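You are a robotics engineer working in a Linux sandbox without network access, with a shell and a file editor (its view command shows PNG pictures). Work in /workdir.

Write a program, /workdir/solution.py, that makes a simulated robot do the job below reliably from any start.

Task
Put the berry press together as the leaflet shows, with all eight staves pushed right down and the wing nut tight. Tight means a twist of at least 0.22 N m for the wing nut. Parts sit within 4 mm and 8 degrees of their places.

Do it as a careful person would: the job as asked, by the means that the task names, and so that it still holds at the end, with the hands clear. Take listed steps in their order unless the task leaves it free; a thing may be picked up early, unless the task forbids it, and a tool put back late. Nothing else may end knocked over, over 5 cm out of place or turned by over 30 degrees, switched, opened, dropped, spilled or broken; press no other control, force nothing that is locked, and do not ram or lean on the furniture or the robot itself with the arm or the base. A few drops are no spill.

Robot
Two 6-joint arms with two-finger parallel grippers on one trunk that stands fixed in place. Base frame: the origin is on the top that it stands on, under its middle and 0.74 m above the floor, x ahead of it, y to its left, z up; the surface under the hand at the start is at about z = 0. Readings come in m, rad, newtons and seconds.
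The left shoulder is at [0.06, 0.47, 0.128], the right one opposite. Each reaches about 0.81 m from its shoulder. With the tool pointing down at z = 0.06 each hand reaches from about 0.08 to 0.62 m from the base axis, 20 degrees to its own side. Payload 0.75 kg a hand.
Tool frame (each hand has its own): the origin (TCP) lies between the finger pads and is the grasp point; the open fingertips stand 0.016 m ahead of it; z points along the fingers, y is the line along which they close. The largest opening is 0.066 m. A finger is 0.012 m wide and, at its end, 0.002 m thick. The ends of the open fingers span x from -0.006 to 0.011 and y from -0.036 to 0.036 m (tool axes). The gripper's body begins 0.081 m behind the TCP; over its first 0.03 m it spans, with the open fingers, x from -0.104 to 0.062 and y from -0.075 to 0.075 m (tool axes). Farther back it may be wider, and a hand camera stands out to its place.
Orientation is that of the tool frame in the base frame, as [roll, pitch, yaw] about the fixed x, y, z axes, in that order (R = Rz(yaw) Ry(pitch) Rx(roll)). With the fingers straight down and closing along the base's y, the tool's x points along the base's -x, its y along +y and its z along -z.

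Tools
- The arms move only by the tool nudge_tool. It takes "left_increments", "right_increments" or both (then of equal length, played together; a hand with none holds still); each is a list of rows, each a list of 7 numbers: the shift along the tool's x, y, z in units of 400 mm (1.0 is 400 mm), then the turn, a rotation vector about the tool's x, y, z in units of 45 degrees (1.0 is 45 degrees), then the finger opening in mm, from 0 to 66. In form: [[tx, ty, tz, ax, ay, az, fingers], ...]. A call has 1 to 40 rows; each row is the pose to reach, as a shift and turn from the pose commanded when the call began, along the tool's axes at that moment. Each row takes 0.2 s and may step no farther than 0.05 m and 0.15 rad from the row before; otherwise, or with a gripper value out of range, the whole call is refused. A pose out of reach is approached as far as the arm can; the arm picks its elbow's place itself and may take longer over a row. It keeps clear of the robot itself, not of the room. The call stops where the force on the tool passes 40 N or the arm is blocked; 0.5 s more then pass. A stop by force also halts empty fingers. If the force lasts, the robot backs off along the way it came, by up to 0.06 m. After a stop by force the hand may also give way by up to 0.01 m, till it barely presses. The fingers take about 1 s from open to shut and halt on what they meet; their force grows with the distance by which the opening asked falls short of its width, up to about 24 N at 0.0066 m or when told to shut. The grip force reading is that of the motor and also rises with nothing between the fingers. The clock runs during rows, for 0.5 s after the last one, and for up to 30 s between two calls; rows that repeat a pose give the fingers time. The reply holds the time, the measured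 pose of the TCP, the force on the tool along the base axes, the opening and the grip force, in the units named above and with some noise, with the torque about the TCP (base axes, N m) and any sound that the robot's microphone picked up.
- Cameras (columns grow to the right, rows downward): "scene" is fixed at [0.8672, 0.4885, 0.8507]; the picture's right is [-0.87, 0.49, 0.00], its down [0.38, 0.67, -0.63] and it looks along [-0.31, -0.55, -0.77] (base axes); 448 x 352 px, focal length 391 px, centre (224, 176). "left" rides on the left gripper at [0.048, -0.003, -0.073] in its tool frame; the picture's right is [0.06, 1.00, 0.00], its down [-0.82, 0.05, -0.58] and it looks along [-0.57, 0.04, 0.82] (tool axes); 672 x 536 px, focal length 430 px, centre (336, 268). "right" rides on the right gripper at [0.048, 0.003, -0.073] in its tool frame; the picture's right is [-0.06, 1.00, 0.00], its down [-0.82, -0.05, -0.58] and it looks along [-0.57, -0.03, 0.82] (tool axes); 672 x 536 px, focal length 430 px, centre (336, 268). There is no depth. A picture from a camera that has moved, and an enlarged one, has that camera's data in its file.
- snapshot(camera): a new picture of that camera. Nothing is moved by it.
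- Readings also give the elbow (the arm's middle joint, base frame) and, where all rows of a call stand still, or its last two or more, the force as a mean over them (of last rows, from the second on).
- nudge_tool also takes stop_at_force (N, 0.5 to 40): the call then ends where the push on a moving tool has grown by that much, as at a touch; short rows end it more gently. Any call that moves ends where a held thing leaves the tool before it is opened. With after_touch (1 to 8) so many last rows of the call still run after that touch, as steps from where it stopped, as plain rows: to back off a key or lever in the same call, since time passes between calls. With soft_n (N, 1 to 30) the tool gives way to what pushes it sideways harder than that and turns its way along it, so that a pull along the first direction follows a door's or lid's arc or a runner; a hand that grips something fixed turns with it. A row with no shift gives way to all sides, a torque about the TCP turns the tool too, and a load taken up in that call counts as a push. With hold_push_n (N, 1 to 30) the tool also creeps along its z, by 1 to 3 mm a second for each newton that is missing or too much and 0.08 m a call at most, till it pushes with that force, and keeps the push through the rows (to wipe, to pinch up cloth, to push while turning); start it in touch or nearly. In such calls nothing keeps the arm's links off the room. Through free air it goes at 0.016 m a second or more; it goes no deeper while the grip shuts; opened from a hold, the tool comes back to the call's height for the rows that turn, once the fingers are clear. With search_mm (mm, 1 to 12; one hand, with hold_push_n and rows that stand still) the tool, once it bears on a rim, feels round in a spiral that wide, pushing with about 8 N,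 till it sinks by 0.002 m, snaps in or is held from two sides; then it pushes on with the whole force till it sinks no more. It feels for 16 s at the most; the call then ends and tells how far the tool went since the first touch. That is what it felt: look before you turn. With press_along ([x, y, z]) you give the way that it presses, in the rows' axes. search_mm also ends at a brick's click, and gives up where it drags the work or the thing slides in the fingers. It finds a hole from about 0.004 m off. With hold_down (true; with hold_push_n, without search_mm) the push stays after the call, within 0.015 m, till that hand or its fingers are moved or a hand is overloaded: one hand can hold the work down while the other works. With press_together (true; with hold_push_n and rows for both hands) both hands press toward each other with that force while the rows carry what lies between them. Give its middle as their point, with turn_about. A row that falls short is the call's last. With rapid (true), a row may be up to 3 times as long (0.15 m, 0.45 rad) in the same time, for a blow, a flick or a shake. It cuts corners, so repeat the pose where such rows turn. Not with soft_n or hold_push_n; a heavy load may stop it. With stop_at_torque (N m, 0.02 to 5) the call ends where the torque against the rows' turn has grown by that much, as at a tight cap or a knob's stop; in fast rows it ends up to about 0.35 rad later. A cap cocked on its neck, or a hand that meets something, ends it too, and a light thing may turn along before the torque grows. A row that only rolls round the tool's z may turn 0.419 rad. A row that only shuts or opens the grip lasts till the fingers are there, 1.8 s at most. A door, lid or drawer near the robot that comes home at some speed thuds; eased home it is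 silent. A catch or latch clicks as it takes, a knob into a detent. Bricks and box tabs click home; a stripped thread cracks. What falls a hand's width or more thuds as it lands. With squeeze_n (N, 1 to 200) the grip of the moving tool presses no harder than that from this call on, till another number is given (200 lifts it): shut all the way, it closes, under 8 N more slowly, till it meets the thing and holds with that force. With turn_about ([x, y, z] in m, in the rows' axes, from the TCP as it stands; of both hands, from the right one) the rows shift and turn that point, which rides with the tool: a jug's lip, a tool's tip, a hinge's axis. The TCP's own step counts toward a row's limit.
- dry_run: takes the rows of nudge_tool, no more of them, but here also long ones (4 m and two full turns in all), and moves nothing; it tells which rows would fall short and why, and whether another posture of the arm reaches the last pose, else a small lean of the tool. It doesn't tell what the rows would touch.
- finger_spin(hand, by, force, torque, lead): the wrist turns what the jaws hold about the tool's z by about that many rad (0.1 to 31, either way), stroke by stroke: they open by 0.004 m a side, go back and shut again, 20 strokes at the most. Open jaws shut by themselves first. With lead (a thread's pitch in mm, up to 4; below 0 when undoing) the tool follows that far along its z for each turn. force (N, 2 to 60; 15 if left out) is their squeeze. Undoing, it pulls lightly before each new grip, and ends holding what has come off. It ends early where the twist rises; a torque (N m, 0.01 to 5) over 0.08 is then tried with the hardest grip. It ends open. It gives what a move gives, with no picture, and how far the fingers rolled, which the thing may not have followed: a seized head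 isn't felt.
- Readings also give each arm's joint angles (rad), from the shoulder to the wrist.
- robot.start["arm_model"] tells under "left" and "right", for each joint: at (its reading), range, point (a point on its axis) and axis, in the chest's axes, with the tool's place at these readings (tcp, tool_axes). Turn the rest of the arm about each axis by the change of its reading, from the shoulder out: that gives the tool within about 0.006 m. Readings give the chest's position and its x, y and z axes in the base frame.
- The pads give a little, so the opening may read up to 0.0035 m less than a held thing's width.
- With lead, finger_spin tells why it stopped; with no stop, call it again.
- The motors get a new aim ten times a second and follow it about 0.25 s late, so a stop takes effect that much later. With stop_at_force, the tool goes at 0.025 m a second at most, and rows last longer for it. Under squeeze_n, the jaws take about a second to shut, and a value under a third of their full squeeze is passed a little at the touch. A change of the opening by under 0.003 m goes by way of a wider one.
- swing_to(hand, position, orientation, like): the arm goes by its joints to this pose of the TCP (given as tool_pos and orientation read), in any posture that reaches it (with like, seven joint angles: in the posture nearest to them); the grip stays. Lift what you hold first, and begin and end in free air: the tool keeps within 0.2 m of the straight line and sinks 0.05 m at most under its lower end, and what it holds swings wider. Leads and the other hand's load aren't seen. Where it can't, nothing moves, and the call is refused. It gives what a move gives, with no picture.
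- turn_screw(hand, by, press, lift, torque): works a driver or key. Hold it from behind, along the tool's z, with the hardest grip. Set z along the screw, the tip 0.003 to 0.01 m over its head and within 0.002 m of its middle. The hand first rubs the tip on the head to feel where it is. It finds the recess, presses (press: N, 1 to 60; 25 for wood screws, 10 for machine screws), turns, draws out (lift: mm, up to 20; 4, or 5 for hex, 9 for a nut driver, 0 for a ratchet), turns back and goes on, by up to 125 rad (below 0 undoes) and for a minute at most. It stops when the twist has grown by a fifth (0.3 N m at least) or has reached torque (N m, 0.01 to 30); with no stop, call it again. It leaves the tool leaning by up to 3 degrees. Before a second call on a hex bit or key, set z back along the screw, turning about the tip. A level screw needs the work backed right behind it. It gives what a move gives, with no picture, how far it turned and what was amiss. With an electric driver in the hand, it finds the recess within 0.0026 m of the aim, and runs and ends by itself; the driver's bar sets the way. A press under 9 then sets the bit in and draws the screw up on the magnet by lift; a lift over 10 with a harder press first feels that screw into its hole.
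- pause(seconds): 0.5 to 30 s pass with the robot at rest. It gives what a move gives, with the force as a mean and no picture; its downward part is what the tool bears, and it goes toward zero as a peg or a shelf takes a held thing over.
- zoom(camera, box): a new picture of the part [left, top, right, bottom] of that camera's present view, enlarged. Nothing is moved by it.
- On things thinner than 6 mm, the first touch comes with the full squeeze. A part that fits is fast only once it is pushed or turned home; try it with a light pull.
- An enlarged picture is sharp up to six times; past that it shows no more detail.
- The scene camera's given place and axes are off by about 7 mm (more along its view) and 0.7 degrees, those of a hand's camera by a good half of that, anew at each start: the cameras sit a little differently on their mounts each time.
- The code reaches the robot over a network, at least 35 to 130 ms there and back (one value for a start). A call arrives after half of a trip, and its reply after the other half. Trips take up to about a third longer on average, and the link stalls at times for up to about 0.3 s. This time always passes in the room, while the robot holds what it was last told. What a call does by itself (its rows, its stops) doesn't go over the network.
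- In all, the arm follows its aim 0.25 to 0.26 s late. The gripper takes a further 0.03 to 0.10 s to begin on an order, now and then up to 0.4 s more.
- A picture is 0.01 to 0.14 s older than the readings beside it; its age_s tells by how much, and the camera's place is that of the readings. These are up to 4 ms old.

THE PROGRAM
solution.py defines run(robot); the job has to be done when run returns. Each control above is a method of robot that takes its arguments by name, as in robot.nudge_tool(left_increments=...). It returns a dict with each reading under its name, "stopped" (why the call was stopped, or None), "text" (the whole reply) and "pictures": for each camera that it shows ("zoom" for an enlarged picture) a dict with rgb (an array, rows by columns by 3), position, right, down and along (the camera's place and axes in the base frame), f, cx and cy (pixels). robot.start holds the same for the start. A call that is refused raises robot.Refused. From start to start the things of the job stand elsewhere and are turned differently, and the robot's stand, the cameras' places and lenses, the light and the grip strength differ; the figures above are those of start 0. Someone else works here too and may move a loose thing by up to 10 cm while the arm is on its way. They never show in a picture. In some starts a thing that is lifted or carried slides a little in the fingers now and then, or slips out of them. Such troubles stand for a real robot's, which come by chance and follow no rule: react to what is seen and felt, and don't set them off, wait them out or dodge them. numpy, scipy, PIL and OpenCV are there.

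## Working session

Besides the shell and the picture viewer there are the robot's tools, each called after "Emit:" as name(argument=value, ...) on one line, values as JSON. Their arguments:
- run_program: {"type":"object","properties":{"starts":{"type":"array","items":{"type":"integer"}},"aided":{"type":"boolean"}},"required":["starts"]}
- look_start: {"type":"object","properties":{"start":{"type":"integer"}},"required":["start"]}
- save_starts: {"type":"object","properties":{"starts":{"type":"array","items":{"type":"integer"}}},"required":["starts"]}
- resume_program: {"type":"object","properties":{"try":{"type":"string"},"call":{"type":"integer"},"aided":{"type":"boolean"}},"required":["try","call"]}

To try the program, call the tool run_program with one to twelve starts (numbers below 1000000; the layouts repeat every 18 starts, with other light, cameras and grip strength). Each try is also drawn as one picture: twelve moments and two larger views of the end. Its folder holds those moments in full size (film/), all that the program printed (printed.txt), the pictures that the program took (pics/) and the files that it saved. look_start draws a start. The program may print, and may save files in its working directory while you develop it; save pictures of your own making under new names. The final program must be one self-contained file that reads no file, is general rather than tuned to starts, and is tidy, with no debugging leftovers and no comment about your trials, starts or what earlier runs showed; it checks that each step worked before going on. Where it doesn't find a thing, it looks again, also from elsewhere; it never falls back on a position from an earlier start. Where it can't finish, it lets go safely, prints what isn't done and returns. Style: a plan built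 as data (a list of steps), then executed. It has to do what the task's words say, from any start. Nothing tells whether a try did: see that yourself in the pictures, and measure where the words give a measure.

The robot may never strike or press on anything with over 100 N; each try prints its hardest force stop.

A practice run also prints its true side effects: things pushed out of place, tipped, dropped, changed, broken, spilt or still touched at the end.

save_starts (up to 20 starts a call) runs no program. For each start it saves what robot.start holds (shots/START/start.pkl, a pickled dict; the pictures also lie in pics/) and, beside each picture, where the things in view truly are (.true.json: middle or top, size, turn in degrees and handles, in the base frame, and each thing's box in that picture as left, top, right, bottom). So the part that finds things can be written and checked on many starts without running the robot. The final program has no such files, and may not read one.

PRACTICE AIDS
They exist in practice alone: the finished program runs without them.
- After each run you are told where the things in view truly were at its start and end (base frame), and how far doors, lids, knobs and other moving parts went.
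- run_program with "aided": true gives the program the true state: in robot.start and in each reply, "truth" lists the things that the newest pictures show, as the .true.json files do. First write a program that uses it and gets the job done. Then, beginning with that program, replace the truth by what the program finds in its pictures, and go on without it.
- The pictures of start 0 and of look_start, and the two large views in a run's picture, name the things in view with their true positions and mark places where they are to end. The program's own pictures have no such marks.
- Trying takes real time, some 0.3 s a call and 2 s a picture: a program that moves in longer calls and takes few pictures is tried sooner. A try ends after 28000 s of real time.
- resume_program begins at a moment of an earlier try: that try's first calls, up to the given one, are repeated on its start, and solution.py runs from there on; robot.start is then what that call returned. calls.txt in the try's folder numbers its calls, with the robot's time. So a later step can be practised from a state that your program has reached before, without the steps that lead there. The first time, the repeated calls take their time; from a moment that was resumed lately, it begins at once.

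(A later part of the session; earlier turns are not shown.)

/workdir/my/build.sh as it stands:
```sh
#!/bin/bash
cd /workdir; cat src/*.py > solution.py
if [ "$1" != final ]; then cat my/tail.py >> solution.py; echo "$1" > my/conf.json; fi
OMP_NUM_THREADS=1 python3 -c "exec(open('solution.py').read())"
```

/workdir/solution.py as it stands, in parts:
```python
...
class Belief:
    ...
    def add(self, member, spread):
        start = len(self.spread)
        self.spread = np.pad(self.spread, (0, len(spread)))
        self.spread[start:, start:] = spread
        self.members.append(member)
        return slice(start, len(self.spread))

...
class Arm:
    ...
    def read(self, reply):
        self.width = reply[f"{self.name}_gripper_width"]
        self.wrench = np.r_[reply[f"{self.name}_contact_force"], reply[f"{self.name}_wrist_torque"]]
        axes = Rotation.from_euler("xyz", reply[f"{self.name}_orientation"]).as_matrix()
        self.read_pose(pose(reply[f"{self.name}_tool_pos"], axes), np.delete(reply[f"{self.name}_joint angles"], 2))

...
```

```bash
cd /workdir; cat src/k_*.py
```

```text
# ---------------------------------------------------------------- putting the press together

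WORKING_REACH = 0.475
ROLL_END = 2.8
TIGHT = 0.33                  # N m as read, which includes the wrist's friction
MOST_SLANT = {CAGE: 4 * DEG, TUBE: 4 * DEG, NUT: 4 * DEG, PLATE: 31 * DEG, BLOCK: 31 * DEG, COLLAR: 31 * DEG}


@dataclass(eq=False)
class Seat:
    """Where a part belongs: a pose in the frame of the pan or the cage."""
    kind: Kind
    base: Kind
    local: np.ndarray
    entry: float              # how high above its seat it meets the mouth that it has to go into or over
    thing: Thing = None
    hold: tuple = None        # the tool's pose in the part's frame as it was let go, and the pinch
    twist: float = 0.0        # the most that the part has borne there


def on_spindle(kind, bottom, yaw=0.0):
    return Seat(kind, PAN, shift(z=bottom + kind.height(UPRIGHT)) @ turn(EZ, yaw), SPINDLE_TOP - bottom)


def in_slot(number):
    return Seat(STAVE, CAGE, turn(EZ, number * np.pi / 4) @ shift(SLOT_RADIUS, 0, 10 * MM), 60 * MM)


def to_segment(points, a, b):
    """How far points lie from the way from a to b, seen from above."""
    points, way = (points - a)[..., :2], (b - a)[:2]
    return np.linalg.norm(points - np.clip(points @ way / (way @ way + 1e-9), 0, 1)[..., None] * way, axis=-1)


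class Assembly(Handling):
    def __init__(self, robot):
        super().__init__(robot)
        self.pan, self.cage = self.all(PAN)[0], self.all(CAGE)[0]
        self.helper, self.builder = self.arms
        self.site = self.meeting = None

    def loose(self, kind=None):
        return [t for t in self.things if not t.fitted and t is not self.pan and kind in (None, t.kind)]

    def survey(self):
        """Finds the parts, and learns how each hand truly stands."""
        self.find_board()
        for arm in self.arms:
            self.rest(arm)
        self.discover(self.mosaic(self.cells()), self.scene, self.cells(), self.things)
        staves = [t.position for t in self.all(STAVE) if t.found]
        if not staves or not self.pan.found:
            self.search([self.pan, self.all(STAVE)[0]])
            staves = [t.position for t in self.all(STAVE) if t.found]
        self.helper, self.builder = sorted(self.arms, key=lambda arm: norm(arm.shoulder - np.mean(staves, 0)))
        for arm, place in ((self.helper, np.mean(staves, 0)), (self.builder, self.pan.position + 0.1 * self.builder.side * EY)):
            view = self.inspect(arm, place * [1, 1, 0], landmarks=5)
            if view:
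                self.discover(view, arm.camera, self.cells(place, 0.2), self.things)
            self.rest(arm)
        self.search(self.things)

    # ---- room to work

    def standing(self, thing):
        """What a hand has to mind as it gets a thing, the arms aside."""
        return self.obstacles(thing, *self.arms)

    def hinders(self, kind, points, site):
        """Whether a thing with these points would be in the way of the pan, or of a hand beside the press."""
        start, spout = self.pan.position, self.pan.pose[:3, :3] @ [0, -0.09, 0]
        for offset, radius, height in ((0 * spout, PAN_RADIUS + 10 * MM, 0), (spout, 35 * MM, 32 * MM)):
            way = to_segment(points, start + offset, site + offset)
            nearing = way < to_segment(points, start + offset, start + offset) - 2 * MM
            if ((way < radius) & nearing & (points[:, 2] > height)).any():
                return True
        return kind is not CAGE and norm((points.mean(0) - site)[:2]) < 0.15

    def is_gettable(self, thing, obstacles, arms=None):
        return any(next(free_grasps(arm, thing, obstacles, lambda g: release_pose(thing.kind, g.held) is not None, (24, 24, 48)), None)
                   for arm in arms or self.arms)

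    def choose_site(self):
        """A place on the board where the builder reaches all round the press, and what must be moved beforehand."""
        options, leaflet = [], Obstacles([(LEAFLET, self.leaflet)], self.board.pose)
        for x, y in itertools.product(np.arange(-0.09, 0.091, 0.015), np.arange(-0.33, 0.331, 0.015)):
            site = apply(self.board.pose, [x, y, BOARD_TOP])
            if 0.36 < norm((site - self.builder.shoulder)[:2]) < WORKING_REACH:
                blockers = [t for t in self.loose() if self.hinders(t.kind, apply(t.pose, t.shape.corners), site)]
                cramped = sum(not self.works_at(self.builder, site + [*p, 0.07], leaflet) for p in circle(0.06, 6))
                cost = 0.5 * norm(site - self.pan.position) + 0.12 * len(blockers) + 1.5 * max(0, 0.22 - abs(site[1]))
                options.append((cost + 0.5 * cramped, site, blockers))
        late = [t for t in self.loose() if t.kind not in (STAVE, CAGE) and self.is_gettable(t, leaflet)]
        choices, is_movable = [], functools.cache(lambda thing: self.is_gettable(thing, self.standing(thing)))
        for _, self.site, blockers in sorted(options, key=lambda option: option[0])[:80:3]:
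            if all(self.free_spots(thing, self.builder) for thing in blockers):
                later = Obstacles([(PRESS, shift(*self.site)), (LEAFLET, self.leaflet)], self.board.pose)
                blockers += [t for t in late if t not in blockers and not self.is_gettable(t, later)]
                movable = list(filter(is_movable, blockers))
                choices.append((len(blockers) - len(movable), self.site, movable))
                if len(movable) == len(blockers):
                    break
        if not choices:
            raise Trouble("there is no room to work in")
        _, self.site, movable = min(choices, key=lambda choice: choice[0])
        return sorted(movable, key=lambda thing: -thing.shape.radius)

    def works_at(self, arm, spot, obstacles):
        """Whether an arm has the reach and the room to point straight down at a spot."""
        T = pose(spot + 0.03 * EZ, turn(EZ, heading_of(spot - arm.shoulder)) @ pose(axes=DOWN))
        joints = [arm.joints_for(moved(T, rise * EZ), 0.1) for rise in (0, STAND_OFF)]
        return all(q is not None for q in joints) and obstacles.gap(arm.bodies(joints[0])[3:]) > 12 * MM

    def free_spots(self, thing, taker):
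        """Level places [(cost, point)] with room round them; the best are where the taker reaches from straight above."""
        radius = {CAGE: 66 * MM, TUBE: 13 * MM}.get(thing.kind, thing.shape.radius)
        grid = np.array([[x, y, 0] for x in np.arange(-0.42, 0.14, 0.015) for y in np.arange(-0.54, 0.55, 0.015)])
        spots = apply(self.board.pose, grid[np.abs(grid[:, 1]) + radius < 0.575])
        reaches = np.linalg.norm((spots - taker.shoulder)[:, :2], axis=1)
        outside, obstacles = beyond_board(self.board.pose, spots), self.standing(thing)
        others = obstacles.points
        gaps = KDTree(others[:, :2]).query(spots[:, :2])[0] - radius
        tall = KDTree(others[others[:, 2] > 0.08, :2]).query(spots[:, :2])[0]
        usable = (reaches > 0.17 + radius) & (gaps > 18 * MM) & ((outside > radius + 0.01) | (outside < -0.5 * radius - 0.012))
        to_site = np.linalg.norm(spots - self.site, axis=1)
        costs = (0.5 * np.linalg.norm(spots - thing.position, axis=1) + 0.3 * to_site + 4 * np.maximum(0, 0.055 - gaps)
                 + 3 * np.maximum(0, 0.13 - tall) + 3 * np.maximum(0, 0.33 - reaches) + 2 * np.maximum(0, reaches - 0.54)
                 + sum(0.5 * (np.linalg.norm((spots - p)[:, :2], axis=1) < 0.04) for p in thing.left_at))
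        ring = np.c_[circle(radius + 6 * MM, 12), np.full(12, 0.05)]
        free = [k for k in np.argsort(costs) if usable[k] and not self.hinders(thing.kind, spots[k] + ring, self.site)]
        for rank, k in enumerate(free):
            if rank > 150 or not self.works_at(taker, spots[k], obstacles):
                costs[k] += 0.2 + 1.5 * to_site[k]
        return [(costs[k], spots[k] + EZ * self.level(spots[k])) for k in sorted(free, key=lambda k: costs[k])]

    def table_plan(self, arm, thing, held, width, spots, suits=lambda goal: True, leeway=0.0):
        """The best (cost, pose) in which an arm that holds a thing like this can let go of it at one of the spots."""
        way, obstacles = release_pose(thing.kind, held), self.standing(thing)
        if way is None:
            return None
        reach = 0.6 + HAND * norm((way @ held)[:2, 2])
        way = moved(way, self.fallen_flat(thing.kind, way)[:3, 3] * [-1, -1, 0])

        def goals(spacing):
            near = []
            for cost, p in spots:
                if (len(near) < 14 and norm((p - arm.shoulder)[:2]) < reach - 0.025 and not arm.balks_near(p, 0.08)
                        and all(norm(p - n) > spacing for _, n in near)):
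                    near.append((cost, p))
            return [(3 * cost, shift(*p + EZ * (thing.kind.height(way) + 3 * MM)) @ turn(EZ, yaw) @ way)
                    for cost, p in near for yaw in np.arange(24) * 15 * DEG]

        def fits(goal, bodies):
            beyond = [arm.joints_for(T, 0.05) for T in (goal @ held @ shift(z=-STAND_OFF), moved(goal @ held, 0.042 * EZ))]
            return (obstacles.gap(bodies) > 9 * MM - leeway and obstacles.gap([(thing.shape, goal)]) > 12 * MM - leeway
                    and obstacles.height(bodies) > -leeway
                    and all(q is not None and obstacles.gap(arm.bodies(q, width)) > 9 * MM - leeway for q in beyond)
                    and not self.hinders(thing.kind, apply(goal, thing.shape.corners), self.site) and suits(goal))

        plans = (best_goal(arm, held, width + 14 * MM, goals(spacing), (0, 0.042), fits) for spacing in (25 * MM, 80 * MM))
        return next(filter(None, plans), None)

    def set_aside(self, arm, taker):
        """Puts what an arm holds on the table so that the taker can get at it, if need be by way of the taker's hand."""
        thing, checks = arm.held, itertools.count()

        def suits(goal):
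            there = SimpleNamespace(kind=thing.kind, shape=thing.shape, pose=self.fallen_flat(thing.kind, goal))
            return next(checks) < 12 and self.is_gettable(there, self.standing(thing), [taker])

        task = arm, thing, inv(thing.local), arm.hold.width, self.free_spots(thing, taker)
        plan = self.table_plan(*task, suits)
        if plan is None and arm is self.helper and taker is self.builder and not taker.held and self.hand_over():
            self.rest(arm)
            return self.set_aside(taker, taker)
        plan = plan or self.table_plan(*task) or self.table_plan(*task, leeway=6 * MM)
        if plan is None and arm.source is None:
            raise Trouble(f"there is no place to put the {thing.kind.name} down")
        self.put_down(arm, plan[1] if plan else arm.source @ thing.local)

    def empty_hands(self, arms):
        for arm in arms:
            if arm.held:
                self.set_aside(arm, self.builder)

    def relay(self, thing, taker):
        """Moves a thing towards where the taker gets it from straight above, the right way up and out of the way."""
        spots, options = self.free_spots(thing, taker), []
        for arm in self.arms:
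            tried = set()

            def style(grasp):
                return round(slant(thing.kind, grasp.held) / (15 * DEG)), grasp.held[2, 0] > 0

            for grasp in free_grasps(arm, thing, self.standing(thing),
                                     lambda g: style(g) not in tried and release_pose(thing.kind, g.held) is not None):
                tried.add(style(grasp))
                plan = self.table_plan(arm, thing, grasp.held, grasp.pinch.width, spots)
                if plan:
                    on_its_side = abs(plan[1][2, :3] @ thing.kind.rests[0][2, :3]) < 0.5
                    options.append((plan[0] + 0.5 * grasp.cost + 3 * on_its_side, arm, grasp))
        if not options:
            return self.push(thing)
        _, arm, grasp = min(options, key=lambda option: option[0])
        self.make_way(arm)
        self.pick(arm, thing, grasp)
        self.set_aside(arm, taker)

    def pushing_poses(self, arm, thing, path, obstacles):
        """Poses that lead the shut fingertips down and along a path beside a thing, as upright as can be; or None."""
        outward, own = heading_of(path[0] - arm.shoulder), Obstacles([thing.body], None)
        points = np.c_[np.array(path)[:, :2], np.full(len(path), self.level(np.array(path), -8 * MM).max() + 3 * MM)]
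        points = np.vstack([points[0] + HOVER * EZ, points])
        for pitch, swing in itertools.product(np.arange(10, 65, 3) * DEG, np.array([0, 12, -12, 24, -24, 45, -45, 70, -70]) * DEG):
            tool = turn(EZ, outward + swing) @ turn(EY, -pitch) @ pose(axes=DOWN) @ shift(-PAD_MIDDLE, 0, -FINGER_TIP)
            poses = [moved(tool, point + 6 * MM * np.sin(pitch) * EZ) for point in points]
            joints = list(itertools.takewhile(lambda q: q is not None, (arm.joints_for(T, 0.02) for T in poses)))
            if (len(joints) == len(poses) and own.gap(hand_bodies(poses[1], 0)) > 3 * MM
                    and all(self.clearance(arm, q, obstacles, 0) > 2 * MM for q in joints[1::3])):
                return poses
        return None

    def push_plan(self, thing):
        """The arm and the stroke that best bring a thing to where it can be taken hold of."""
        obstacles, options = self.standing(thing), []
        outside = max(beyond_board(self.board.pose, thing.position), -thing.shape.radius) + 8 * MM
        strokes = [(path, poses[-1], slanted) for path, poses, slanted in pushes(thing.kind, thing.pose)
                   if beyond_board(self.board.pose, poses[-1][:3, 3]) < outside
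                   and all(obstacles.gap([(thing.shape, T)]) > 3 * MM and obstacles.height([(thing.shape, T)]) > -3 * MM
                           for T in poses[4::3])]
        for arm in self.arms:
            ranked = sorted((stretch(arm, thing.kind, end) + 0.01 * abs(slanted), k) for k, (path, end, slanted) in enumerate(strokes)
                            if norm(path[1] - arm.shoulder) < 0.79)
            tried = ((cost, self.pushing_poses(arm, thing, strokes[k][0], obstacles), strokes[k][1]) for cost, k in sample(ranked, 120))
            for cost, poses, end in itertools.islice((plan for plan in tried if plan[1]), 16):
                is_enough = self.is_gettable(SimpleNamespace(kind=thing.kind, shape=thing.shape, pose=end), obstacles)
                options.append((cost - is_enough, arm, poses, end))
                if is_enough:
                    break
        if not options:
            raise Trouble(f"neither hand can get at the {thing.kind.name}")
        return min(options, key=lambda option: option[0])[1:]

    def push(self, thing):
        """Slides a thing that no hand can take hold of along with the shut fingertips."""
        arm, poses, end = self.push_plan(thing)
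        start = thing.position
        self.make_way(arm)
        arm.opening = 30 * MM
        vantages = [poses[0] @ shift(z=-back) for back in (0.04, 0.02, 0)]
        self.travel(arm, next(vantage for vantage in vantages if arm.joints_for(vantage, 0.01) is not None))
< truncated lines 254-469 >
...f arm.joints_for(T, 0.05) is not None and self.clearance(arm, arm.must_reach(T), obstacles) > 10 * MM]

    def peer(self, arm):
        """Looks at the press from the side on which the held part hides the least of it, and comes back."""
        here, sides, view = arm.pose_at(arm.goal), self.poses_aside(arm, 75 * MM), arm.snapshot()
        marks = [t.body for t in (self.pan, self.cage) if t.fitted or t is self.pan]

        def shown(T):
            view.camera = T @ arm.camera.local
            hand = hand_bodies(T, arm.width) + [(arm.held.shape, T @ arm.held.local)]
            return sum(len(visible_edges(view, *mark, hand + marks)[0]) for mark in marks)

        if not sides:
            return False
        self.travel(arm, max(sides, key=shown))
        if not self.see_press(arm.snapshot(), arm.camera):
            return False
        self.travel(arm, here)
        return True

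    def look_aside(self, arm):
        """Looks at the held part away from the cage, whose edges may pass for its own."""
        sides = self.poses_aside(arm, 50 * MM)
        if sides:
            self.travel(arm, max(sides, key=lambda T: norm(T[:3, 3] - self.pan.position)))
            self.make_out(arm.snapshot(), arm, 3 * DEG)

    def above(self, seat, local, rise):
        """The pose of the builder's tool that has the held part so high above its seat."""
        return moved(self.base_of(seat).pose @ local @ inv(self.builder.held.local), rise * EZ)

    def line_up(self, seat, local, rise):
        """Brings the held part to hover straight above its seat."""
        arm, thing = self.builder, self.builder.held
        for _ in range(3):
            view = arm.snapshot()
            self.make_out(view, arm, (0.5 if seat.kind is STAVE else 2) * DEG)
            if not self.see_press(view, arm.camera) and not self.peer(arm):
                self.rest(arm)
                self.pan.found = False
                raise Trouble("the press is not where it was")
            T = self.above(seat, local, rise)
            foot = apply(inv(arm.pose), thing.position - EZ * thing.kind.height(UPRIGHT))
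            miss = arm.miss(T, foot, EZ)
            arm.settle(T, -EZ, foot, 0.8 * MM)
            if miss < 4 * MM:
                return

    def lower(self, distance, pace):
        arm = self.builder
        goals = arm.onward(-distance * EZ, pace)
        arm.follow(goals + goals[-1:], free=False)

    def rise_of(self, seat, thing):
        return thing.position[2] - (self.base_of(seat).pose @ seat.local)[2, 3]

    def stir(self, seat, rise, widths):
        """Leads the hand round in ever wider circles while it presses on, until the held part has sunk below a rise."""
        arm, thing = self.builder, self.builder.held
        middle, last = arm.pose_at(arm.goal), 0
        for width in widths:
            if self.rise_of(seat, thing) < rise:
                break
            ring = np.c_[circle(1, 9), np.zeros(9)] * np.linspace((last + width) / 2, width, 9)[:, None] * MM
            arm.follow([arm.must_reach(moved(middle, offset)) for offset in ring], free=False)
            last = width
        if last:
            arm.follow([arm.must_reach(middle)] * 2, free=False)
        return self.rise_of(seat, thing) < rise

    def push_home(self, seat, local, drop, attempt):
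        """Lowers the lined-up part into its mouth and on down; False if it catches or jams."""
        thing, is_stave = self.builder.held, seat.kind is STAVE
        self.lower(self.rise_of(seat, thing) - seat.entry + 9 * MM, 3 * MM)
        if seat.kind is NUT:
            return self.stir(seat, seat.entry - 2.5 * MM, (2.5, 4)) and self.start_thread(seat)
        if not self.stir(seat, max(seat.entry - 4.5 * MM, drop), (3, 4.5, 6, 7.5)[:1 + attempt // 2 if is_stave else 4]):
            return False
        if is_stave:
            self.lower(11 * MM, 5.5 * MM)
            if self.rise_of(seat, thing) > seat.entry - 13 * MM:
                return False
        self.lower(self.rise_of(seat, thing) - drop + 4 * MM, 7 * MM)
        self.stir(seat, drop + 2.5 * MM, (3, 5))
        beside = norm((thing.position - (self.base_of(seat).pose @ local)[:3, 3])[:2])
        return self.rise_of(seat, thing) < drop + 9 * MM and beside < 7 * MM

    def insert(self, seat, local, drop):
        """Gets the held part to its seat; whenever it catches, it is drawn out, looked at afresh and lined up anew.

        If that does not help, it goes back on the table, to be taken differently.
        """
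        arm, thing = self.builder, self.builder.held
        for attempt in range(5):
            self.line_up(seat, local, seat.entry + 6 * MM)
            if self.push_home(seat, local, drop, attempt):
                return
            self.withdraw(arm, (self.above(seat, local, seat.entry + 15 * MM) - arm.pose_at(arm.goal))[2, 3] * EZ)
            if seat.kind is STAVE:
                self.look_aside(arm)
                self.travel(arm, self.above(seat, local, seat.entry + 13 * MM))
        self.withdraw(arm, (SPINDLE_TOP - PAN_FLOOR if seat.kind is CAGE else 20 * MM) * EZ)
        self.set_aside(arm, self.helper if seat.kind is STAVE else arm)
        raise Trouble(f"the {thing.kind.name} does not go in")

    def take_back(self, seat):
        """Takes hold again of a part that is not well seated, and draws it out."""
        arm, thing, (held, spot) = self.builder, seat.thing, seat.hold
        arm.opening = spot.width + 9 * MM
        self.travel(arm, thing.pose @ held @ shift(z=-0.6 * STAND_OFF), (thing.pose @ held)[:3, 2])
        self.see(arm.snapshot(), arm.camera, thing)
        self.close_in(arm, thing.pose @ held)
        self.shut_on(arm, thing, spot)
        seat.thing, thing.fitted = None, False
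        self.withdraw(arm, (seat.entry + 18 * MM - self.rise_of(seat, thing)) * EZ)

    def fit_part(self, seat):
        arm = self.builder
        self.find_press()
        if self.is_seated(seat):
            return
        if seat.thing:
            self.take_back(seat)
        if not arm.held:
            self.fetch_stave() if seat.kind is STAVE else self.fetch(seat)
        thing, base = arm.held, self.base_of(seat)
        plan = self.seat_plan(seat, thing, inv(thing.local), arm.hold.width)
        if plan is None:
            self.set_aside(arm, self.helper if seat.kind is STAVE else arm)
            raise Trouble(f"the {thing.kind.name} cannot be fitted as it is held")
        local, drop = plan
        if seat.kind is NUT:
            local = local @ turn(EZ, ROLL_END - arm.side * arm.must_reach(self.above(seat, local, seat.entry))[5])
        if seat.kind is CAGE and norm((thing.position - base.position)[:2]) > 15 * MM:
            self.travel(arm, self.above(seat, local, SPINDLE_TOP - PAN_FLOOR + 12 * MM))
            arm.follow(arm.line(arm.pose_at(arm.goal), self.above(seat, local, seat.entry + 20 * MM), 15 * MM))
        elif seat.kind is not CAGE:
            self.travel(arm, self.above(seat, local, seat.entry + 13 * MM))
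        seat.hold = inv(thing.local), arm.hold
        try:
            self.insert(seat, local, drop)
            seat.hold = inv(thing.local), arm.hold
            self.let_go(arm, 7 * MM if seat.kind is not NUT else 14 * MM, base)
        except Slip as slip:
            print(f"{slip} above its seat")
        seat.thing, thing.fitted, thing.found = thing, True, True
        doubt = spread_of(np.array([1.2, 1.2, 1]) * MM, np.array([1.5, 1.5, 3]) * DEG)
        thing.put(thing.pose if seat.kind is NUT else base.pose @ local, doubt, base)
        self.withdraw(arm, EZ * max(0.045, SPINDLE_TOP + 0.045 - arm.position[2] if seat.kind is not STAVE else 0))

    def find_press(self):
        """Finds the pan anew, with all that is in it, if it was not where it should be."""
        if self.pan.found:
            return
        parts = [t for t in self.things if t.fitted]
        try:
            for part in parts:
                part.found = False
            self.search([self.pan])
        finally:
            for part in parts:
                part.found = True
        if not parts and norm((self.pan.position - self.site)[:2]) > 30 * MM:
            self.bring_pan()

    def misfit(self, seat):
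        """How far a fitted part is beside and above its place, and how far it is tilted and turned in all."""
        off = inv(seat.local) @ seat.thing.local
        turned = min(norm(rotvec(off @ like)) for like in seat.kind.likes(120))
        return norm(off[:2, 3]), off[2, 3], angle_between(off[:3, 2] * np.sign(off[2, 2]), EZ), turned

    def sits_well(self, seat):
        beside, above, tilt, turned = self.misfit(seat)
        if seat.kind is NUT:
            return beside < 3 * MM and above < seat.entry - 2 * MM and tilt < 5 * DEG
        return beside < 3.6 * MM and above < 2.5 * MM and turned < 6.5 * DEG and (seat.kind is not CAGE or tilt < 2 * DEG)

    def is_seated(self, seat):
        """Looks at a fitted part, from elsewhere too if need be; one that is not to be seen there counts as lost."""
        arm, thing, is_there = self.builder, seat.thing, False
        if thing is None:
            return False
        slips = [spread_of(np.array([1, 1, 2]) * MM * size, np.array([1.5, 1.5, 3]) * DEG * size) for size in (1.5, 4)]
        slips.append(spread_of(np.array([2 * MM, 2 * MM, seat.entry / 2]), 3 * DEG))
        for again in (False, True):
            view = self.inspect(arm, thing.position) if again else arm.snapshot()
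            if view:
                self.see_press(view, arm.camera, [thing])
            if view and self.see(view, arm.camera, thing, 0.45, slips):
                is_there = True
                if self.sits_well(seat):
                    return True
        if not is_there:
            seat.thing, thing.fitted, thing.found = None, False, False
            thing.attach(None)
        return False

    # ---- the wing nut

    def twist(self, angle, pace=0.125, **options):
        """Turns the held nut clockwise about its own axis; returns whether the twist rose."""
        arm = self.builder
        start = arm.pose_at(arm.goal)
        axis = apply(start, arm.held.local[:3, 3])
        angles = np.linspace(0, angle, 2 + int(abs(angle) / pace))[1:]
        goals = [arm.must_reach(shift(*axis) @ turn(EZ, -a) @ shift(*-axis) @ start) for a in angles]
        return arm.follow(goals + goals[-1:], free=False, **options)["stopped"]

    def roll_left(self):
        return ROLL_END + self.builder.side * self.builder.goal[5]

    def start_thread(self, seat):
        """Gives the nut its first turn on the spindle's end; returns whether it has sunk over it."""
        arm, nut = self.builder, self.builder.held
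        self.twist(self.roll_left(), stop_at_torque=0.25)
        self.see_held(arm.snapshot(), arm)
        return self.rise_of(seat, nut) < seat.entry - 3 * MM and norm((nut.position - self.pan.position)[:2]) < 5 * MM

    def grip_nut(self, nut):
        """Turns the open hand back as far as it can, and takes the nut by its body, between the wings."""
        arm = self.builder
        centre = apply(nut.pose, NUT_BODY.centre)
        grips = []
        for yaw in np.r_[-24:25:6, 156:205:6] * DEG:
            across = rot(EZ * (heading_of(nut.pose[:, 1]) + yaw)) @ EX
            T = shift(*centre - NUT_BODY.centre) @ tool_at(NUT_BODY, -EZ, across)
            q = arm.joints_for(T)
            if q is not None and abs(q[5]) < ROLL_END:
                grips.append((-arm.side * q[5] + 0.01 * abs(wrap(yaw, np.pi)), T, q))
        if not grips:
            raise Trouble("the wing nut is out of reach")
        _, T, q = min(grips, key=lambda grip: grip[0])
        arm.opening = NUT_BODY.width + 14 * MM
        if norm((arm.position - T[:3, 3])[:2]) < 12 * MM and arm.in_step:
            arm.roll_to(q[5])
        else:
            self.travel(arm, moved(T, 40 * MM * EZ))
        self.close_in(arm, T)
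        self.shut_on(arm, nut, replace(NUT_BODY, across=nut.pose[:3, :3].T @ T[:3, 1]))

    def release_nut(self, seat):
        arm, nut = self.builder, seat.thing
        stands = pose([*self.pan.position[:2], nut.position[2]], turn(EZ, heading_of(nut.pose[:, 0])))
        arm.held = None
        arm.set_opening(NUT_BODY.width + 14 * MM)
        nut.put(stands, spread_of(np.array([0.3, 0.3, 1]) * MM, np.array([0.5, 0.5, 4]) * DEG), self.pan)
        self.withdraw(arm, 42 * MM * EZ)
        view = arm.snapshot()
        self.see_press(view, arm.camera, [nut])
        self.see(view, arm.camera, nut, 0.4, [spread_of(np.array([0, 0, size]) * MM, np.array([0, 0, 8 * size]) * DEG) for size in (1, 4)])

    def snug(self, seat):
        """Adds to the twist by small steps until it is ample, or the wrist turns on without it."""
        arm = self.builder
        start = arm.q[5]
        for _ in range(12):
            self.twist(0.022)
            seat.twist = max(seat.twist, arm.wrench[5])
            if seat.twist > 1.2 * TIGHT or abs(arm.q[5] - start) > 0.15:
                break
        arm.relax()

    def screw_down(self, seat):
        """Runs the nut down stroke by stroke, slowly as it nears the collar, and tightens it."""
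        arm, nut = self.builder, seat.thing
        if arm.held:
            self.release_nut(seat)
        for _ in range(20):
            if self.is_tight(seat):
                return
            pace = 0.05 if self.rise_of(seat, nut) < 2.8 * MM else 0.125
            self.grip_nut(nut)
            with suppress(Slip):
                self.lower(2 * MM, 2 * MM)
                if self.twist(self.roll_left(), pace, stop_at_torque=0.2) and self.rise_of(seat, nut) < 4 * MM:
                    self.snug(seat)
            self.release_nut(seat)
        raise Trouble("it does not come tight")

    def is_tight(self, seat):
        return seat.twist > TIGHT and self.rise_of(seat, seat.thing) < 3 * MM

    # ---- troubles, and the end

    def recover(self):
        """Notes what has left the fingers, takes empty hands out of the way, and looks at the table again."""
        for arm in self.arms:
            with suppress(Trouble):
                arm.set_opening(arm.opening)
            with suppress(Trouble):
                if not arm.held:
                    arm.set_opening(max(arm.opening, 12 * MM))
                    self.rest(arm)
        self.take_stock()

    def stand_back(self):
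        """Lets go of whatever is still in the fingers, where it is safe, and folds both arms away."""
        for arm in self.arms:
            if arm.held and arm.held.fitted:
                self.let_go(arm, 14 * MM, self.pan)
                self.withdraw(arm, 45 * MM * EZ)
        self.empty_hands(self.arms)
        for arm in (self.builder, self.helper):
            self.rest(arm)

    def hands_are_clear(self):
        return all(not arm.held and self.clearance(arm, arm.q, self.obstacles(arm)) > 5 * MM for arm in self.arms)
```

```bash
cd /workdir; sed -n 252,472p src/k_*.py; cat src/l_plan.py
```

```text
        vantages = [poses[0] @ shift(z=-back) for back in (0.04, 0.02, 0)]
        self.travel(arm, next(vantage for vantage in vantages if arm.joints_for(vantage, 0.01) is not None))
        if not self.sight(arm, thing) or norm(thing.position - start) > 8 * MM:
            raise Trouble(f"the {thing.kind.name} is not where it was")
        arm.set_opening(0)
        poses = [moved(T, (thing.position - start) * [1, 1, 0]) for T in poses]
        goals = [q for a, b in itertools.pairwise(poses) for q in arm.line(a, b, 4 * MM)]
        self.travel(arm, poses[0])
        arm.follow(goals, free=False)
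        self.withdraw(arm, HOVER * EZ - 0.04 * poses[0][:3, 2], HOVER * EZ)
        thing.put(end, spread_of(np.array([6, 6, 1]) * MM, np.array([1, 1, 12]) * DEG))
        arm.set_opening(30 * MM)
        self.sight(arm, thing)

    def towing_poses(self, arm, end, heading):
        """Poses that point one way and hold the spindle while the pan slides to an end; None if there are none."""
        obstacles, poses, last = self.standing(self.pan), [], 0
        for place in np.linspace(self.pan.position, end, 8):
            for pitch in sorted(np.arange(20, 80, 2) * DEG, key=lambda pitch: abs(pitch - last)):
                axes = turn(EZ, heading) @ turn(EY, -pitch) @ pose(axes=DOWN)
                T = shift(*place) @ tool_at(SPINDLE, axes[:3, 2], axes[:3, 1])
                q = arm.joints_for(T, 0.08)
                if q is not None and abs(q[3]) < 1.7 and obstacles.gap(arm.bodies(q, 45 * MM)) > 9 * MM:
                    break
            else:
                return None
            poses.append(T)
            last = pitch
        return poses

    def tow(self, arm, poses):
        """Slides the pan along by its spindle."""
        pan, start = self.pan, self.pan.position
        self.make_way(arm)
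        arm.opening = 45 * MM
        self.travel(arm, poses[0] @ shift(z=-STAND_OFF), poses[0][:3, 2])
        if not self.sight(arm, pan) or norm(pan.position - start) > 20 * MM:
            raise Trouble("the pan is not where it was")
        self.close_in(arm, moved(poses[0], pan.position - start))
        arm.set_opening(0)
        if arm.width < 6 * MM:
            raise Trouble("the fingers missed the spindle")
        grip = apply(inv(arm.pose), pan.position + SPINDLE.centre)
        goals = [q for a, b in itertools.pairwise([arm.pose_at(arm.goal), *poses[1:]]) for q in arm.line(a, b)]
        for _ in range(4):
            arm.follow(goals + goals[-1:], free=False)
            short = (poses[-1][:3, 3] - arm.position) * [1, 1, 0]
            if not 10 * MM < norm(short) < 60 * MM or arm.joints_for(moved(arm.pose_at(arm.goal), short)) is None:
                break
            goals = arm.onward(0.8 * short)
        arm.relax()
        stands = pose([*apply(arm.pose, grip)[:2], BOARD_TOP], pan.pose)
        arm.set_opening(45 * MM)
        self.withdraw(arm, -0.07 * arm.pose[:3, 2])
        pan.put(stands, spread_of(np.array([4, 4, 0.3]) * MM, np.array([0.3, 0.3, 15]) * DEG))
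        self.rest(arm)
        pan.found = False
        self.search([pan])

    def bring_pan(self):
        """Clears the way and slides the pan to the site; where the builder cannot get at it, the helper brings it nearer."""
        self.empty_hands(self.arms)
        self.search(self.things)
        for thing in self.choose_site():
            self.search([thing])
            self.relay(thing, self.builder)
        if self.pan_is_near():
            return
        start, swings = self.pan.position, np.array([-8, 0, *range(10, 81, 10)]) * DEG
        for arm, share in [(self.builder, 1)] + [(self.helper, share) for share in (0.6, 0.45, 0.3, 0.15)]:
            for heading in heading_of(start - arm.shoulder) - arm.side * swings:
                poses = self.towing_poses(arm, start + share * (self.site - start), heading)
                if poses:
                    return self.tow(arm, poses)
        raise Trouble("the pan is out of reach")

    def pan_is_near(self):
        return self.pan.found and norm((self.pan.position - self.site)[:2]) < 20 * MM

    # ---- getting a part into the builder's hand

    def base_of(self, seat):
        return self.all(seat.base)[0]

    def seat_plan(self, seat, thing, held, width):
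        """The best of the seat's equal poses for a thing held like this, and how far above it the hand must let go."""
        base, obstacles = self.base_of(seat).pose, self.standing(thing)
        top = SPINDLE_TOP - PAN_FLOOR + 5 * MM if seat.kind is CAGE else seat.entry
        for drop in np.array({TUBE: (12, 16, 20, 24), CAGE: (0, 4, 6, 8), NUT: (6,)}.get(seat.kind, (0,))) * MM:
            goals = [(0, moved(base @ seat.local @ like, drop * EZ)) for like in seat.kind.likes()]
            goals = [(cost, goal) for cost, goal in goals if (goal @ held)[2, 2] < (-0.985 if seat.kind is NUT else -0.7)]
            plan = best_goal(self.builder, held, width + 7 * MM, goals, (0, top + 25 * MM - drop),
                             lambda _, bodies: obstacles.gap(bodies) > 1.2 * MM)
            if plan:
                return inv(base) @ moved(plan[1], -drop * EZ), drop
        return None

    def direct_grasp(self, seat, thing):
        upright = free_grasps(self.builder, thing, self.standing(thing), lambda g: slant(thing.kind, g.held) < MOST_SLANT[thing.kind])
        return next((g for g in itertools.islice(upright, 30) if self.seat_plan(seat, thing, g.held, g.pinch.width)), None)

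    def fetch(self, seat):
        """Gets a part for the seat into the builder's hand, by way of the table if it must."""
        self.empty_hands([self.helper])
        self.search(self.loose(seat.kind))
        thing = min(self.loose(seat.kind), key=lambda t: norm(t.position - self.builder.shoulder))
        for _ in range(5):
            self.search([thing])
            grasp = self.direct_grasp(seat, thing)
            if grasp:
                self.make_way(self.builder)
                return self.pick(self.builder, thing, grasp)
            self.relay(thing, self.builder)
        raise Trouble(f"the {thing.kind.name} cannot be taken the right way")

    def make_out(self, view, arm, swing=2 * DEG):
        """Learns how the held thing lies in the fingers; if that is not to be seen, the thing goes back on the table."""
        thing = arm.held
        if not self.see_held(view, arm, swing) and not self.see_held(arm.snapshot(), arm):
            self.set_aside(arm, self.helper if thing.kind is STAVE else self.builder)
            raise Trouble(f"the {thing.kind.name} was not to be made out in the fingers")

    def meeting_poses(self, held, taken):
        """Poses for a thing between the hands, with the builder's tool slanting down to it from its own side."""
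        across = -self.builder.side
        side = unit(cross(held[:3, 2], taken[:3, 2]))
        for heading, tilt in itertools.product(np.array([45, 65, 85]) * DEG, np.array([40, 50]) * DEG):
            along = np.array([np.cos(heading) * np.sin(tilt), across * np.sin(heading) * np.sin(tilt), -np.cos(tilt)])
            level = unit(cross(along, EZ))
            axes = np.c_[along, level, cross(along, level)] @ np.array([taken[:3, 2], side, cross(taken[:3, 2], side)])
            for roll in (0, 0.35, -0.35, np.pi, np.pi + 0.35, np.pi - 0.35):
                turned = rot(along * roll) @ axes
                if turned[2] @ held[:3, 2] < -0.4:
                    for x, y, z in itertools.product(np.arange(0.38, 0.59, 0.04), np.arange(-0.12, 0.13, 0.04), (0.12, 0.16, 0.2)):
                        yield pose([x, across * y, z], turned)

    def meeting_plan(self, thing, held, width):
        """Where the helper can hold a thing out, and the builder's pose and pinch on it; the last place used is liked best."""
        room, ways = self.standing(thing), ways_to_take(thing.kind, held, width)
        for batch in (ways[:2], ways[2:10:2], ways[10:60:8]):
            options = []
            for spot, taken in batch:
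                for T in self.meeting_poses(held, taken):
                    joints = [self.helper.joints_for(T @ held, 0.15)]
                    joints += [self.builder.joints_for(T @ taken @ shift(z=-back), 0.15) for back in (0, STAND_OFF) if joints[0] is not None]
                    if all(q is not None for q in joints):
                        strain = sum(0.4 * abs(q[3]) + 3 * max(0, 0.55 - q[4]) + 0.1 * abs(q[5]) + 3 * max(0, 0.8 - q[2]) for q in joints)
                        familiar = 0 if self.meeting is None else 5 * norm(T[:3, 3] - self.meeting)
                        options.append((strain + 5 * T[2, 3] + familiar, T, taken, spot, joints))
            for _, T, taken, spot, joints in sorted(options, key=lambda option: option[0])[:400]:
                postures = [arm.bodies(q, 40 * MM) for arm, q in zip((self.helper, self.builder, self.builder), joints)]
                if all(min(room.gap(bodies), room.height(bodies)) > 22 * MM for bodies in postures):
                    return T, taken, spot
        return None

    def hand_over(self):
        """The helper holds out what it has, and the builder takes it; False if the hands cannot meet on it or see it."""
        giver, taker, thing = self.helper, self.builder, self.helper.held
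        plan = self.meeting_plan(thing, inv(thing.local), giver.hold.width)
        if plan is None:
            return False
        T, taken, spot = plan
        self.meeting = T[:3, 3]
        self.travel(giver, T @ inv(thing.local))
        if not self.see_held(self.look(giver, landmarks=0), giver) and not self.see_held(giver.snapshot(), giver):
            return False
        taker.opening = spot.width + 18 * MM
        self.travel(taker, thing.pose @ taken @ shift(z=-STAND_OFF), (thing.pose @ taken)[:3, 2])
        if not self.see(taker.snapshot(), taker.camera, thing, 0.42, [spread_of(2 * MM, 4 * DEG)]):
            self.withdraw(taker, -STAND_OFF * taker.pose[:3, 2])
            self.rest(taker)
            return False
        self.close_in(taker, thing.pose @ taken)
        self.shut_on(taker, thing, spot)
        giver.held = None
        giver.set_opening(giver.hold.width + 18 * MM)
        self.withdraw(giver, -0.06 * giver.pose[:3, 2])
        self.see_held(taker.snapshot(), taker)
        return True

    def fetch_stave(self):
        """The helper picks up the stave nearest to the press and holds it out, and the builder takes it by its end."""
        giver = self.helper
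        if not giver.held:
            if not any(t.found for t in self.loose(STAVE)):
                self.search(self.loose(STAVE)[:1])
            staves = sorted((t for t in self.loose(STAVE) if t.found),
                            key=lambda t: norm(t.position - self.site) + giver.balks_near(t.position, 45 * MM) - t.propped)
            for stave in staves:
                grasps = free_grasps(giver, stave, self.standing(stave), lambda g: g.held[2, 0] * g.pinch.centre[2] < 0, (120, 120, 120))
                grasp = next((g for g in itertools.islice(grasps, 6) if self.meeting_plan(stave, g.held, g.pinch.width)), None)
                if grasp:
                    break
            else:
                self.relay(staves[0], giver)
                raise Trouble("a stave had to be moved first")
            self.pick(giver, stave, grasp)
        if not self.hand_over():
            self.set_aside(giver, giver)
            raise Trouble("the stave could not be handed over as it was held")

    # ---- fitting a part

    def see_press(self, view, camera, without=()):
        """Learns where the press stands, from its pan, its cage and the topmost of the parts on its spindle."""
        parts = [t for t in self.things if (t.fitted or t is self.pan) and t not in without]
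        marks = [t for t in parts if t.kind in (PAN, CAGE)]
        marks += sorted((t for t in parts if t.kind not in (PAN, CAGE, STAVE)), key=lambda t: t.position[2])[-2:]
        slips = [spread_of(np.array([size, size, 0]) * MM, np.array([0, 0, size]) * DEG) for size in (1.5, 7)]
        self.see(view, camera, self.pan, 0.36, slips, parts, learn=False)
        return any([self.see(view, camera, mark, 0.4, group=[t for t in parts if t is mark or t.parent is mark is self.cage])
                    for mark in marks])

    def poses_aside(self, arm, distance):
        """Free poses that lie so far beside the tool, and a little above it."""
        obstacles = self.obstacles(arm, arm.held)
        sides = [moved(arm.pose_at(arm.goal), np.r_[offset, 20 * MM]) for offset in circle(distance, 8)]
        return [T for T in sides if arm.joints_for(T, 0.05) is not None and self.clearance(arm, arm.must_reach(T), obstacles) > 10 * MM]

    def peer(self, arm):
        """Looks at the press from the side on which the held part hides the least of it, and comes back."""


# ---------------------------------------------------------------- the plan

@dataclass
class Step:
    name: str
    do: Callable
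    worked: Callable
    arguments: tuple = ()


def make_plan():
    nut = on_spindle(NUT, PAN_FLOOR + 126 * MM)
    seats = [("the cage", Seat(CAGE, PAN, shift(z=PAN_FLOOR + 30 * MM), 10 * MM))]
    seats += [(f"stave {number + 1}", in_slot(number)) for number in range(8)]
    seats += [("the drain tube", on_spindle(TUBE, PAN_FLOOR)),
              ("the pressing plate", on_spindle(PLATE, PAN_FLOOR + 50 * MM)),
              ("the lower block", on_spindle(BLOCK, PAN_FLOOR + 84 * MM)),
              ("the upper block", on_spindle(BLOCK, PAN_FLOOR + 100 * MM, np.pi / 2)),
              ("the thrust collar", on_spindle(COLLAR, PAN_FLOOR + 116 * MM)),
              ("the wing nut", nut)]
    return [Step("find the parts", Assembly.survey, lambda job: all(thing.found for thing in job.things)),
            Step("bring the pan within reach", Assembly.bring_pan, Assembly.pan_is_near),
            *[Step(f"fit {name}", Assembly.fit_part, Assembly.is_seated, (seat,)) for name, seat in seats],
            Step("tighten the wing nut", Assembly.screw_down, Assembly.is_tight, (nut,)),
            Step("take the hands away", Assembly.stand_back, Assembly.hands_are_clear)]


def carry_out(job, step, tries=8):
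    for _ in range(tries):
        try:
            step.do(job, *step.arguments)
            if step.worked(job, *step.arguments):
                return True
            print(f"{step.name}: not right yet")
        except (Trouble, ValueError) as trouble:
            print(f"{step.name}: {trouble}")
            job.recover()
    return False


def run(robot):
    job, plan = Assembly(robot), make_plan()
    for number, step in enumerate(plan):
        if not carry_out(job, step):
            carry_out(job, plan[-1], 2)
            print("Not done:", "; ".join(left.name for left in plan[number:-1]) or step.name)
            return
    print("The press is together and the wing nut is tight.")
```

```bash
cd /workdir; grep -c OK my/mc2.txt; wc -l my/mc2.txt; grep -v ' OK$' my/mc2.txt | tail; python3 -m pyflakes --version; cat my/tail.py | head -80
```

```text
54
54 my/mc2.txt


# ======== development harness (not part of the final program)
import copyreg, json, os, pickle, sys, time, traceback, types
np.set_printoptions(precision=2, suppress=True, linewidth=200)
_G = globals()
_S = dict(calls=0, n=0, log=None, robot=None, t=0, truth=None, step='')
def _L(*a): print('[%d %.0f]' % (_S['calls'], _S['t']), *a, file=_S['log'], flush=True)
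class _Robot:
    def __init__(s, r): s.r, s.start, s.Refused = r, r.start, r.Refused
    def __getattr__(s, name):
        def f(**k):
            r = getattr(s.r, name)(**k); _S['calls'] += 1; _S['t'] = r.get('t', _S['t'])
            if r.get('truth') and r.get('pictures'): _S['truth'] = r['truth']
            opts = {a: b for a, b in k.items() if 'increments' not in a and name != 'swing_to'}
            if r.get('stopped') or (opts and name not in ('zoom', 'snapshot')): _L(name, opts, '|', r.get('stopped'), '|', [l for l in r['text'].split('\n') if not l.startswith(('left_', 'right_', 'chest', 't:'))])
            elif 'sound' in r.get('text', '') or 'heard' in r.get('text', ''): _L('SOUND', [l for l in r['text'].split('\n') if 'sound' in l or 'heard' in l])
            return r
        return f
class _P(pickle.Pickler):
    def persistent_id(s, o):
        if isinstance(o, _Robot): return ('robot',)
        if isinstance(o, (Kind, Shape)):
            for n, v in _G.items():
                if v is o: return ('g', n)
                if isinstance(v, Kind) and v.shape is o: return ('shape', n)
        if isinstance(o, type) and _G.get(o.__name__) is o: return ('g', o.__name__)
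class _U(pickle.Unpickler):
    def persistent_load(s, p): return _S['robot'] if p[0] == 'robot' else _G[p[1]] if p[0] == 'g' else _G[p[1]].shape
def _name(w, f):
    return f.kind.name.split()[-1] if isinstance(f, Thing) else 'board' if f is w.board else f.name if isinstance(f, Arm) else 'cam'
_match = World.match
def _shape_name(s):
    for n, v in _G.items():
        if v is s or (isinstance(v, Kind) and v.shape is s): return n
    if s in LINKS: return 'LINKS[%d]' % LINKS.index(s)
    return 'F%d' % (1 if s is FINGERS[1] else -1)
def _mat(w, view, camera, frame, bodies, others, *a, **k):
    m = _match(w, view, camera, frame, bodies, others, *a, **k); _S['n'] += 1
    if not hasattr(view, 'id'):
        view.id = _S['n']; cv2.imwrite('view%d.jpg' % view.id, np.ascontiguousarray(view.rgb[..., ::-1]), [1, 96, cv2.IMWRITE_JPEG_SAMPLING_FACTOR, cv2.IMWRITE_JPEG_SAMPLING_FACTOR_444])
    cam = 'scene' if camera is w.scene else camera.parent.name; m.n = _S['n']
    near = [b for b in others if b[0] is LEAFLET or norm(b[1][:3, 3] - frame.position) < 0.45]
    with open('sees.pkl', 'ab') as f: pickle.dump((m.n, view.id, view.f, view.centre, view.camera, [(_shape_name(s), T) for s, T in bodies], [(_shape_name(s), T) for s, T in near], frame.position, m.before, m.step, m.score), f)
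    _S['log'].write('[%d %.0f]   see#%d %s>%s%s %.2f n%d %s %s sd %s\n' % (_S['calls'], _S['t'], m.n, cam[0], _name(w, frame), '+%d' % (len(bodies) - 1) if len(bodies) > 1 else '', m.score, m.count, (m.step[:3] / MM).round(1), (m.step[3:] / DEG).round(1), (np.sqrt(np.diag(m.before))[:3] / MM).round(1)))
    return m
World.match = _mat
_learn = World.learn
def _lea(w, camera, frame, m):
    if m.n != _S['n']: _L('    took #%d' % m.n)
    return _learn(w, camera, frame, m)
World.learn = _lea
_follow = Arm.follow
def _fol(a, goals, *x, **k):
    r = _follow(a, goals, *x, **k)
    e = step_between(a.pose_at(goals[-1]), a.pose)
    _L('  %s %d rows at' % (a.name[0], len(goals)), (a.position / MM).round(0), 'err', (e[:3] / MM).round(1), '%.1f°' % (norm(e[3:]) / DEG), 'dq', ((a.q - goals[-1]) * 1e3).round(0), 'w%.1f' % (a.width / MM))
    return r
Arm.follow = _fol
_call = Arm.call
def _cal(a, *x, **k):
    r = _call(a, *x, **k)
    with open('wrench.txt', 'a') as f: print(a.side, int(a.in_step), *a.q, *a.command, *a.wrench, file=f)
    return r
Arm.call = _cal
def _trace(cls, names):
    for n in names:
        def wrapper(f, n):
            def g(s, *a, **k):
                _L(n, *[x.name if isinstance(x, Arm) else x.kind.name if hasattr(x, 'kind') else '' for x in a])
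                return f(s, *a, **k)
            return g
        if hasattr(cls, n): setattr(cls, n, wrapper(getattr(cls, n), n))
_trace(Assembly, 'pick put_down relay search inspect shut_on let_go line_up take_back is_seated fetch_stave hand_over recover tow grip_nut push look_aside'.split())
def _after(name, say):
    f = getattr(Assembly, name)
    def g(s, *a, **k):
        r = f(s, *a, **k); _L(*say(s, r, *a)); return r
    setattr(Assembly, name, g)
_after('misfit', lambda s, r, seat: ('SEAT', seat.kind.name, 'beside %.1f above %.1f tilt %.1f turned %.1f' % (r[0] / MM, r[1] / MM, r[2] / DEG, r[3] / DEG)))
python3.13: No module named pyflakes
```

```bash
cd /workdir; my/build.sh final; python3 - <<'E'
import ast, re, collections
src=open('solution.py').read()
t=ast.parse(src)
names=collections.Counter(re.findall(r'[A-Za-z_]\w*', src))
defs=set()
for n in ast.walk(t):
    if isinstance(n,(ast.FunctionDef,ast.ClassDef)): defs.add(n.name)
    elif isinstance(n,ast.Name) and isinstance(n.ctx,ast.Store): defs.add(n.id)
    elif isinstance(n,ast.Attribute) and isinstance(n.ctx,ast.Store): defs.add(n.attr)
    elif isinstance(n,(ast.Import,ast.ImportFrom)):
        for a in n.names: defs.add(a.asname or a.name)
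print('once:',[d for d in defs if names[d]<2])
for f in ast.walk(t):
    if isinstance(f,ast.FunctionDef):
        loads={n.id for n in ast.walk(f) if isinstance(n,ast.Name) and isinstance(n.ctx,ast.Load)}
        st={n.id for n in ast.walk(f) if isinstance(n,ast.Name) and isinstance(n.ctx,ast.Store)}|{a.arg for a in f.args.args}
        u=st-loads-{'_','self'}
        if u: print(f.name,u)
print(max(len(l) for l in src.split('\n')), sum(len(l)>140 for l in src.split('\n')))
E
grep -n "#" solution.py | grep -v -- '----' | head -80; grep -n "print(\|open(\|truth" solution.py
```

```text
once: ['ROLL_STIFFNESS']
141 1
433:    fold: int                 # it looks the same this many times in a turn about its z; 0 if it is round
434:    flips: bool               # it looks the same upside down
435:    rests: list               # the ways it can lie on a flat top, the wanted one first
436:    tint: tuple               # its colour against the board's (lightness, redness, yellowness), and the leeway in each
437:    leans: tuple = ()         # tilts at which it may lie on the board's edge
438:    twins: int = 1            # it looks much the same this many times within one fold
439:    ears: Shape = None        # what sticks out and tells those twins apart
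655:    step: np.ndarray          # what the bodies have to move by
656:    spread: np.ndarray        # the covariance of that step
657:    score: float = 0.0        # how well their edges then lie on the picture's, from 0 to 1
658:    count: int = 0            # how many edge points are in view
659:    before: np.ndarray = None  # the covariance within which it was sought
1551:    centre: np.ndarray        # where the pads meet the thing, in its frame
1552:    across: np.ndarray        # the line along which they close
1554:    depth: float              # how far the fingertips go past the centre
1555:    give: float               # how much higher they may stay, to keep off the table
1556:    skews: tuple = (0,)       # turns against its faces that the squeeze will put right
1594:    tool: np.ndarray          # the tool's pose in the thing's frame as the fingers shut
1595:    held: np.ndarray          # the same once they have squared it
2001:TIGHT = 0.33                  # N m as read, which includes the wrist's friction
2011:    entry: float              # how high above its seat it meets the mouth that it has to go into or over
2013:    hold: tuple = None        # the tool's pose in the part's frame as it was let go, and the pinch
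2014:    twist: float = 0.0        # the most that the part has borne there
1774:        def is_open(a, b, room):
1780:            if all(is_open(*corners[k:k + 2], room) for k in (0, 2, 1)):
2607:            print(f"{slip} above its seat")
2805:            print(f"{step.name}: not right yet")
2807:            print(f"{step.name}: {trouble}")
2817:            print("Not done:", "; ".join(left.name for left in plan[number:-1]) or step.name)
2819:    print("The press is together and the wing nut is tight.")
```

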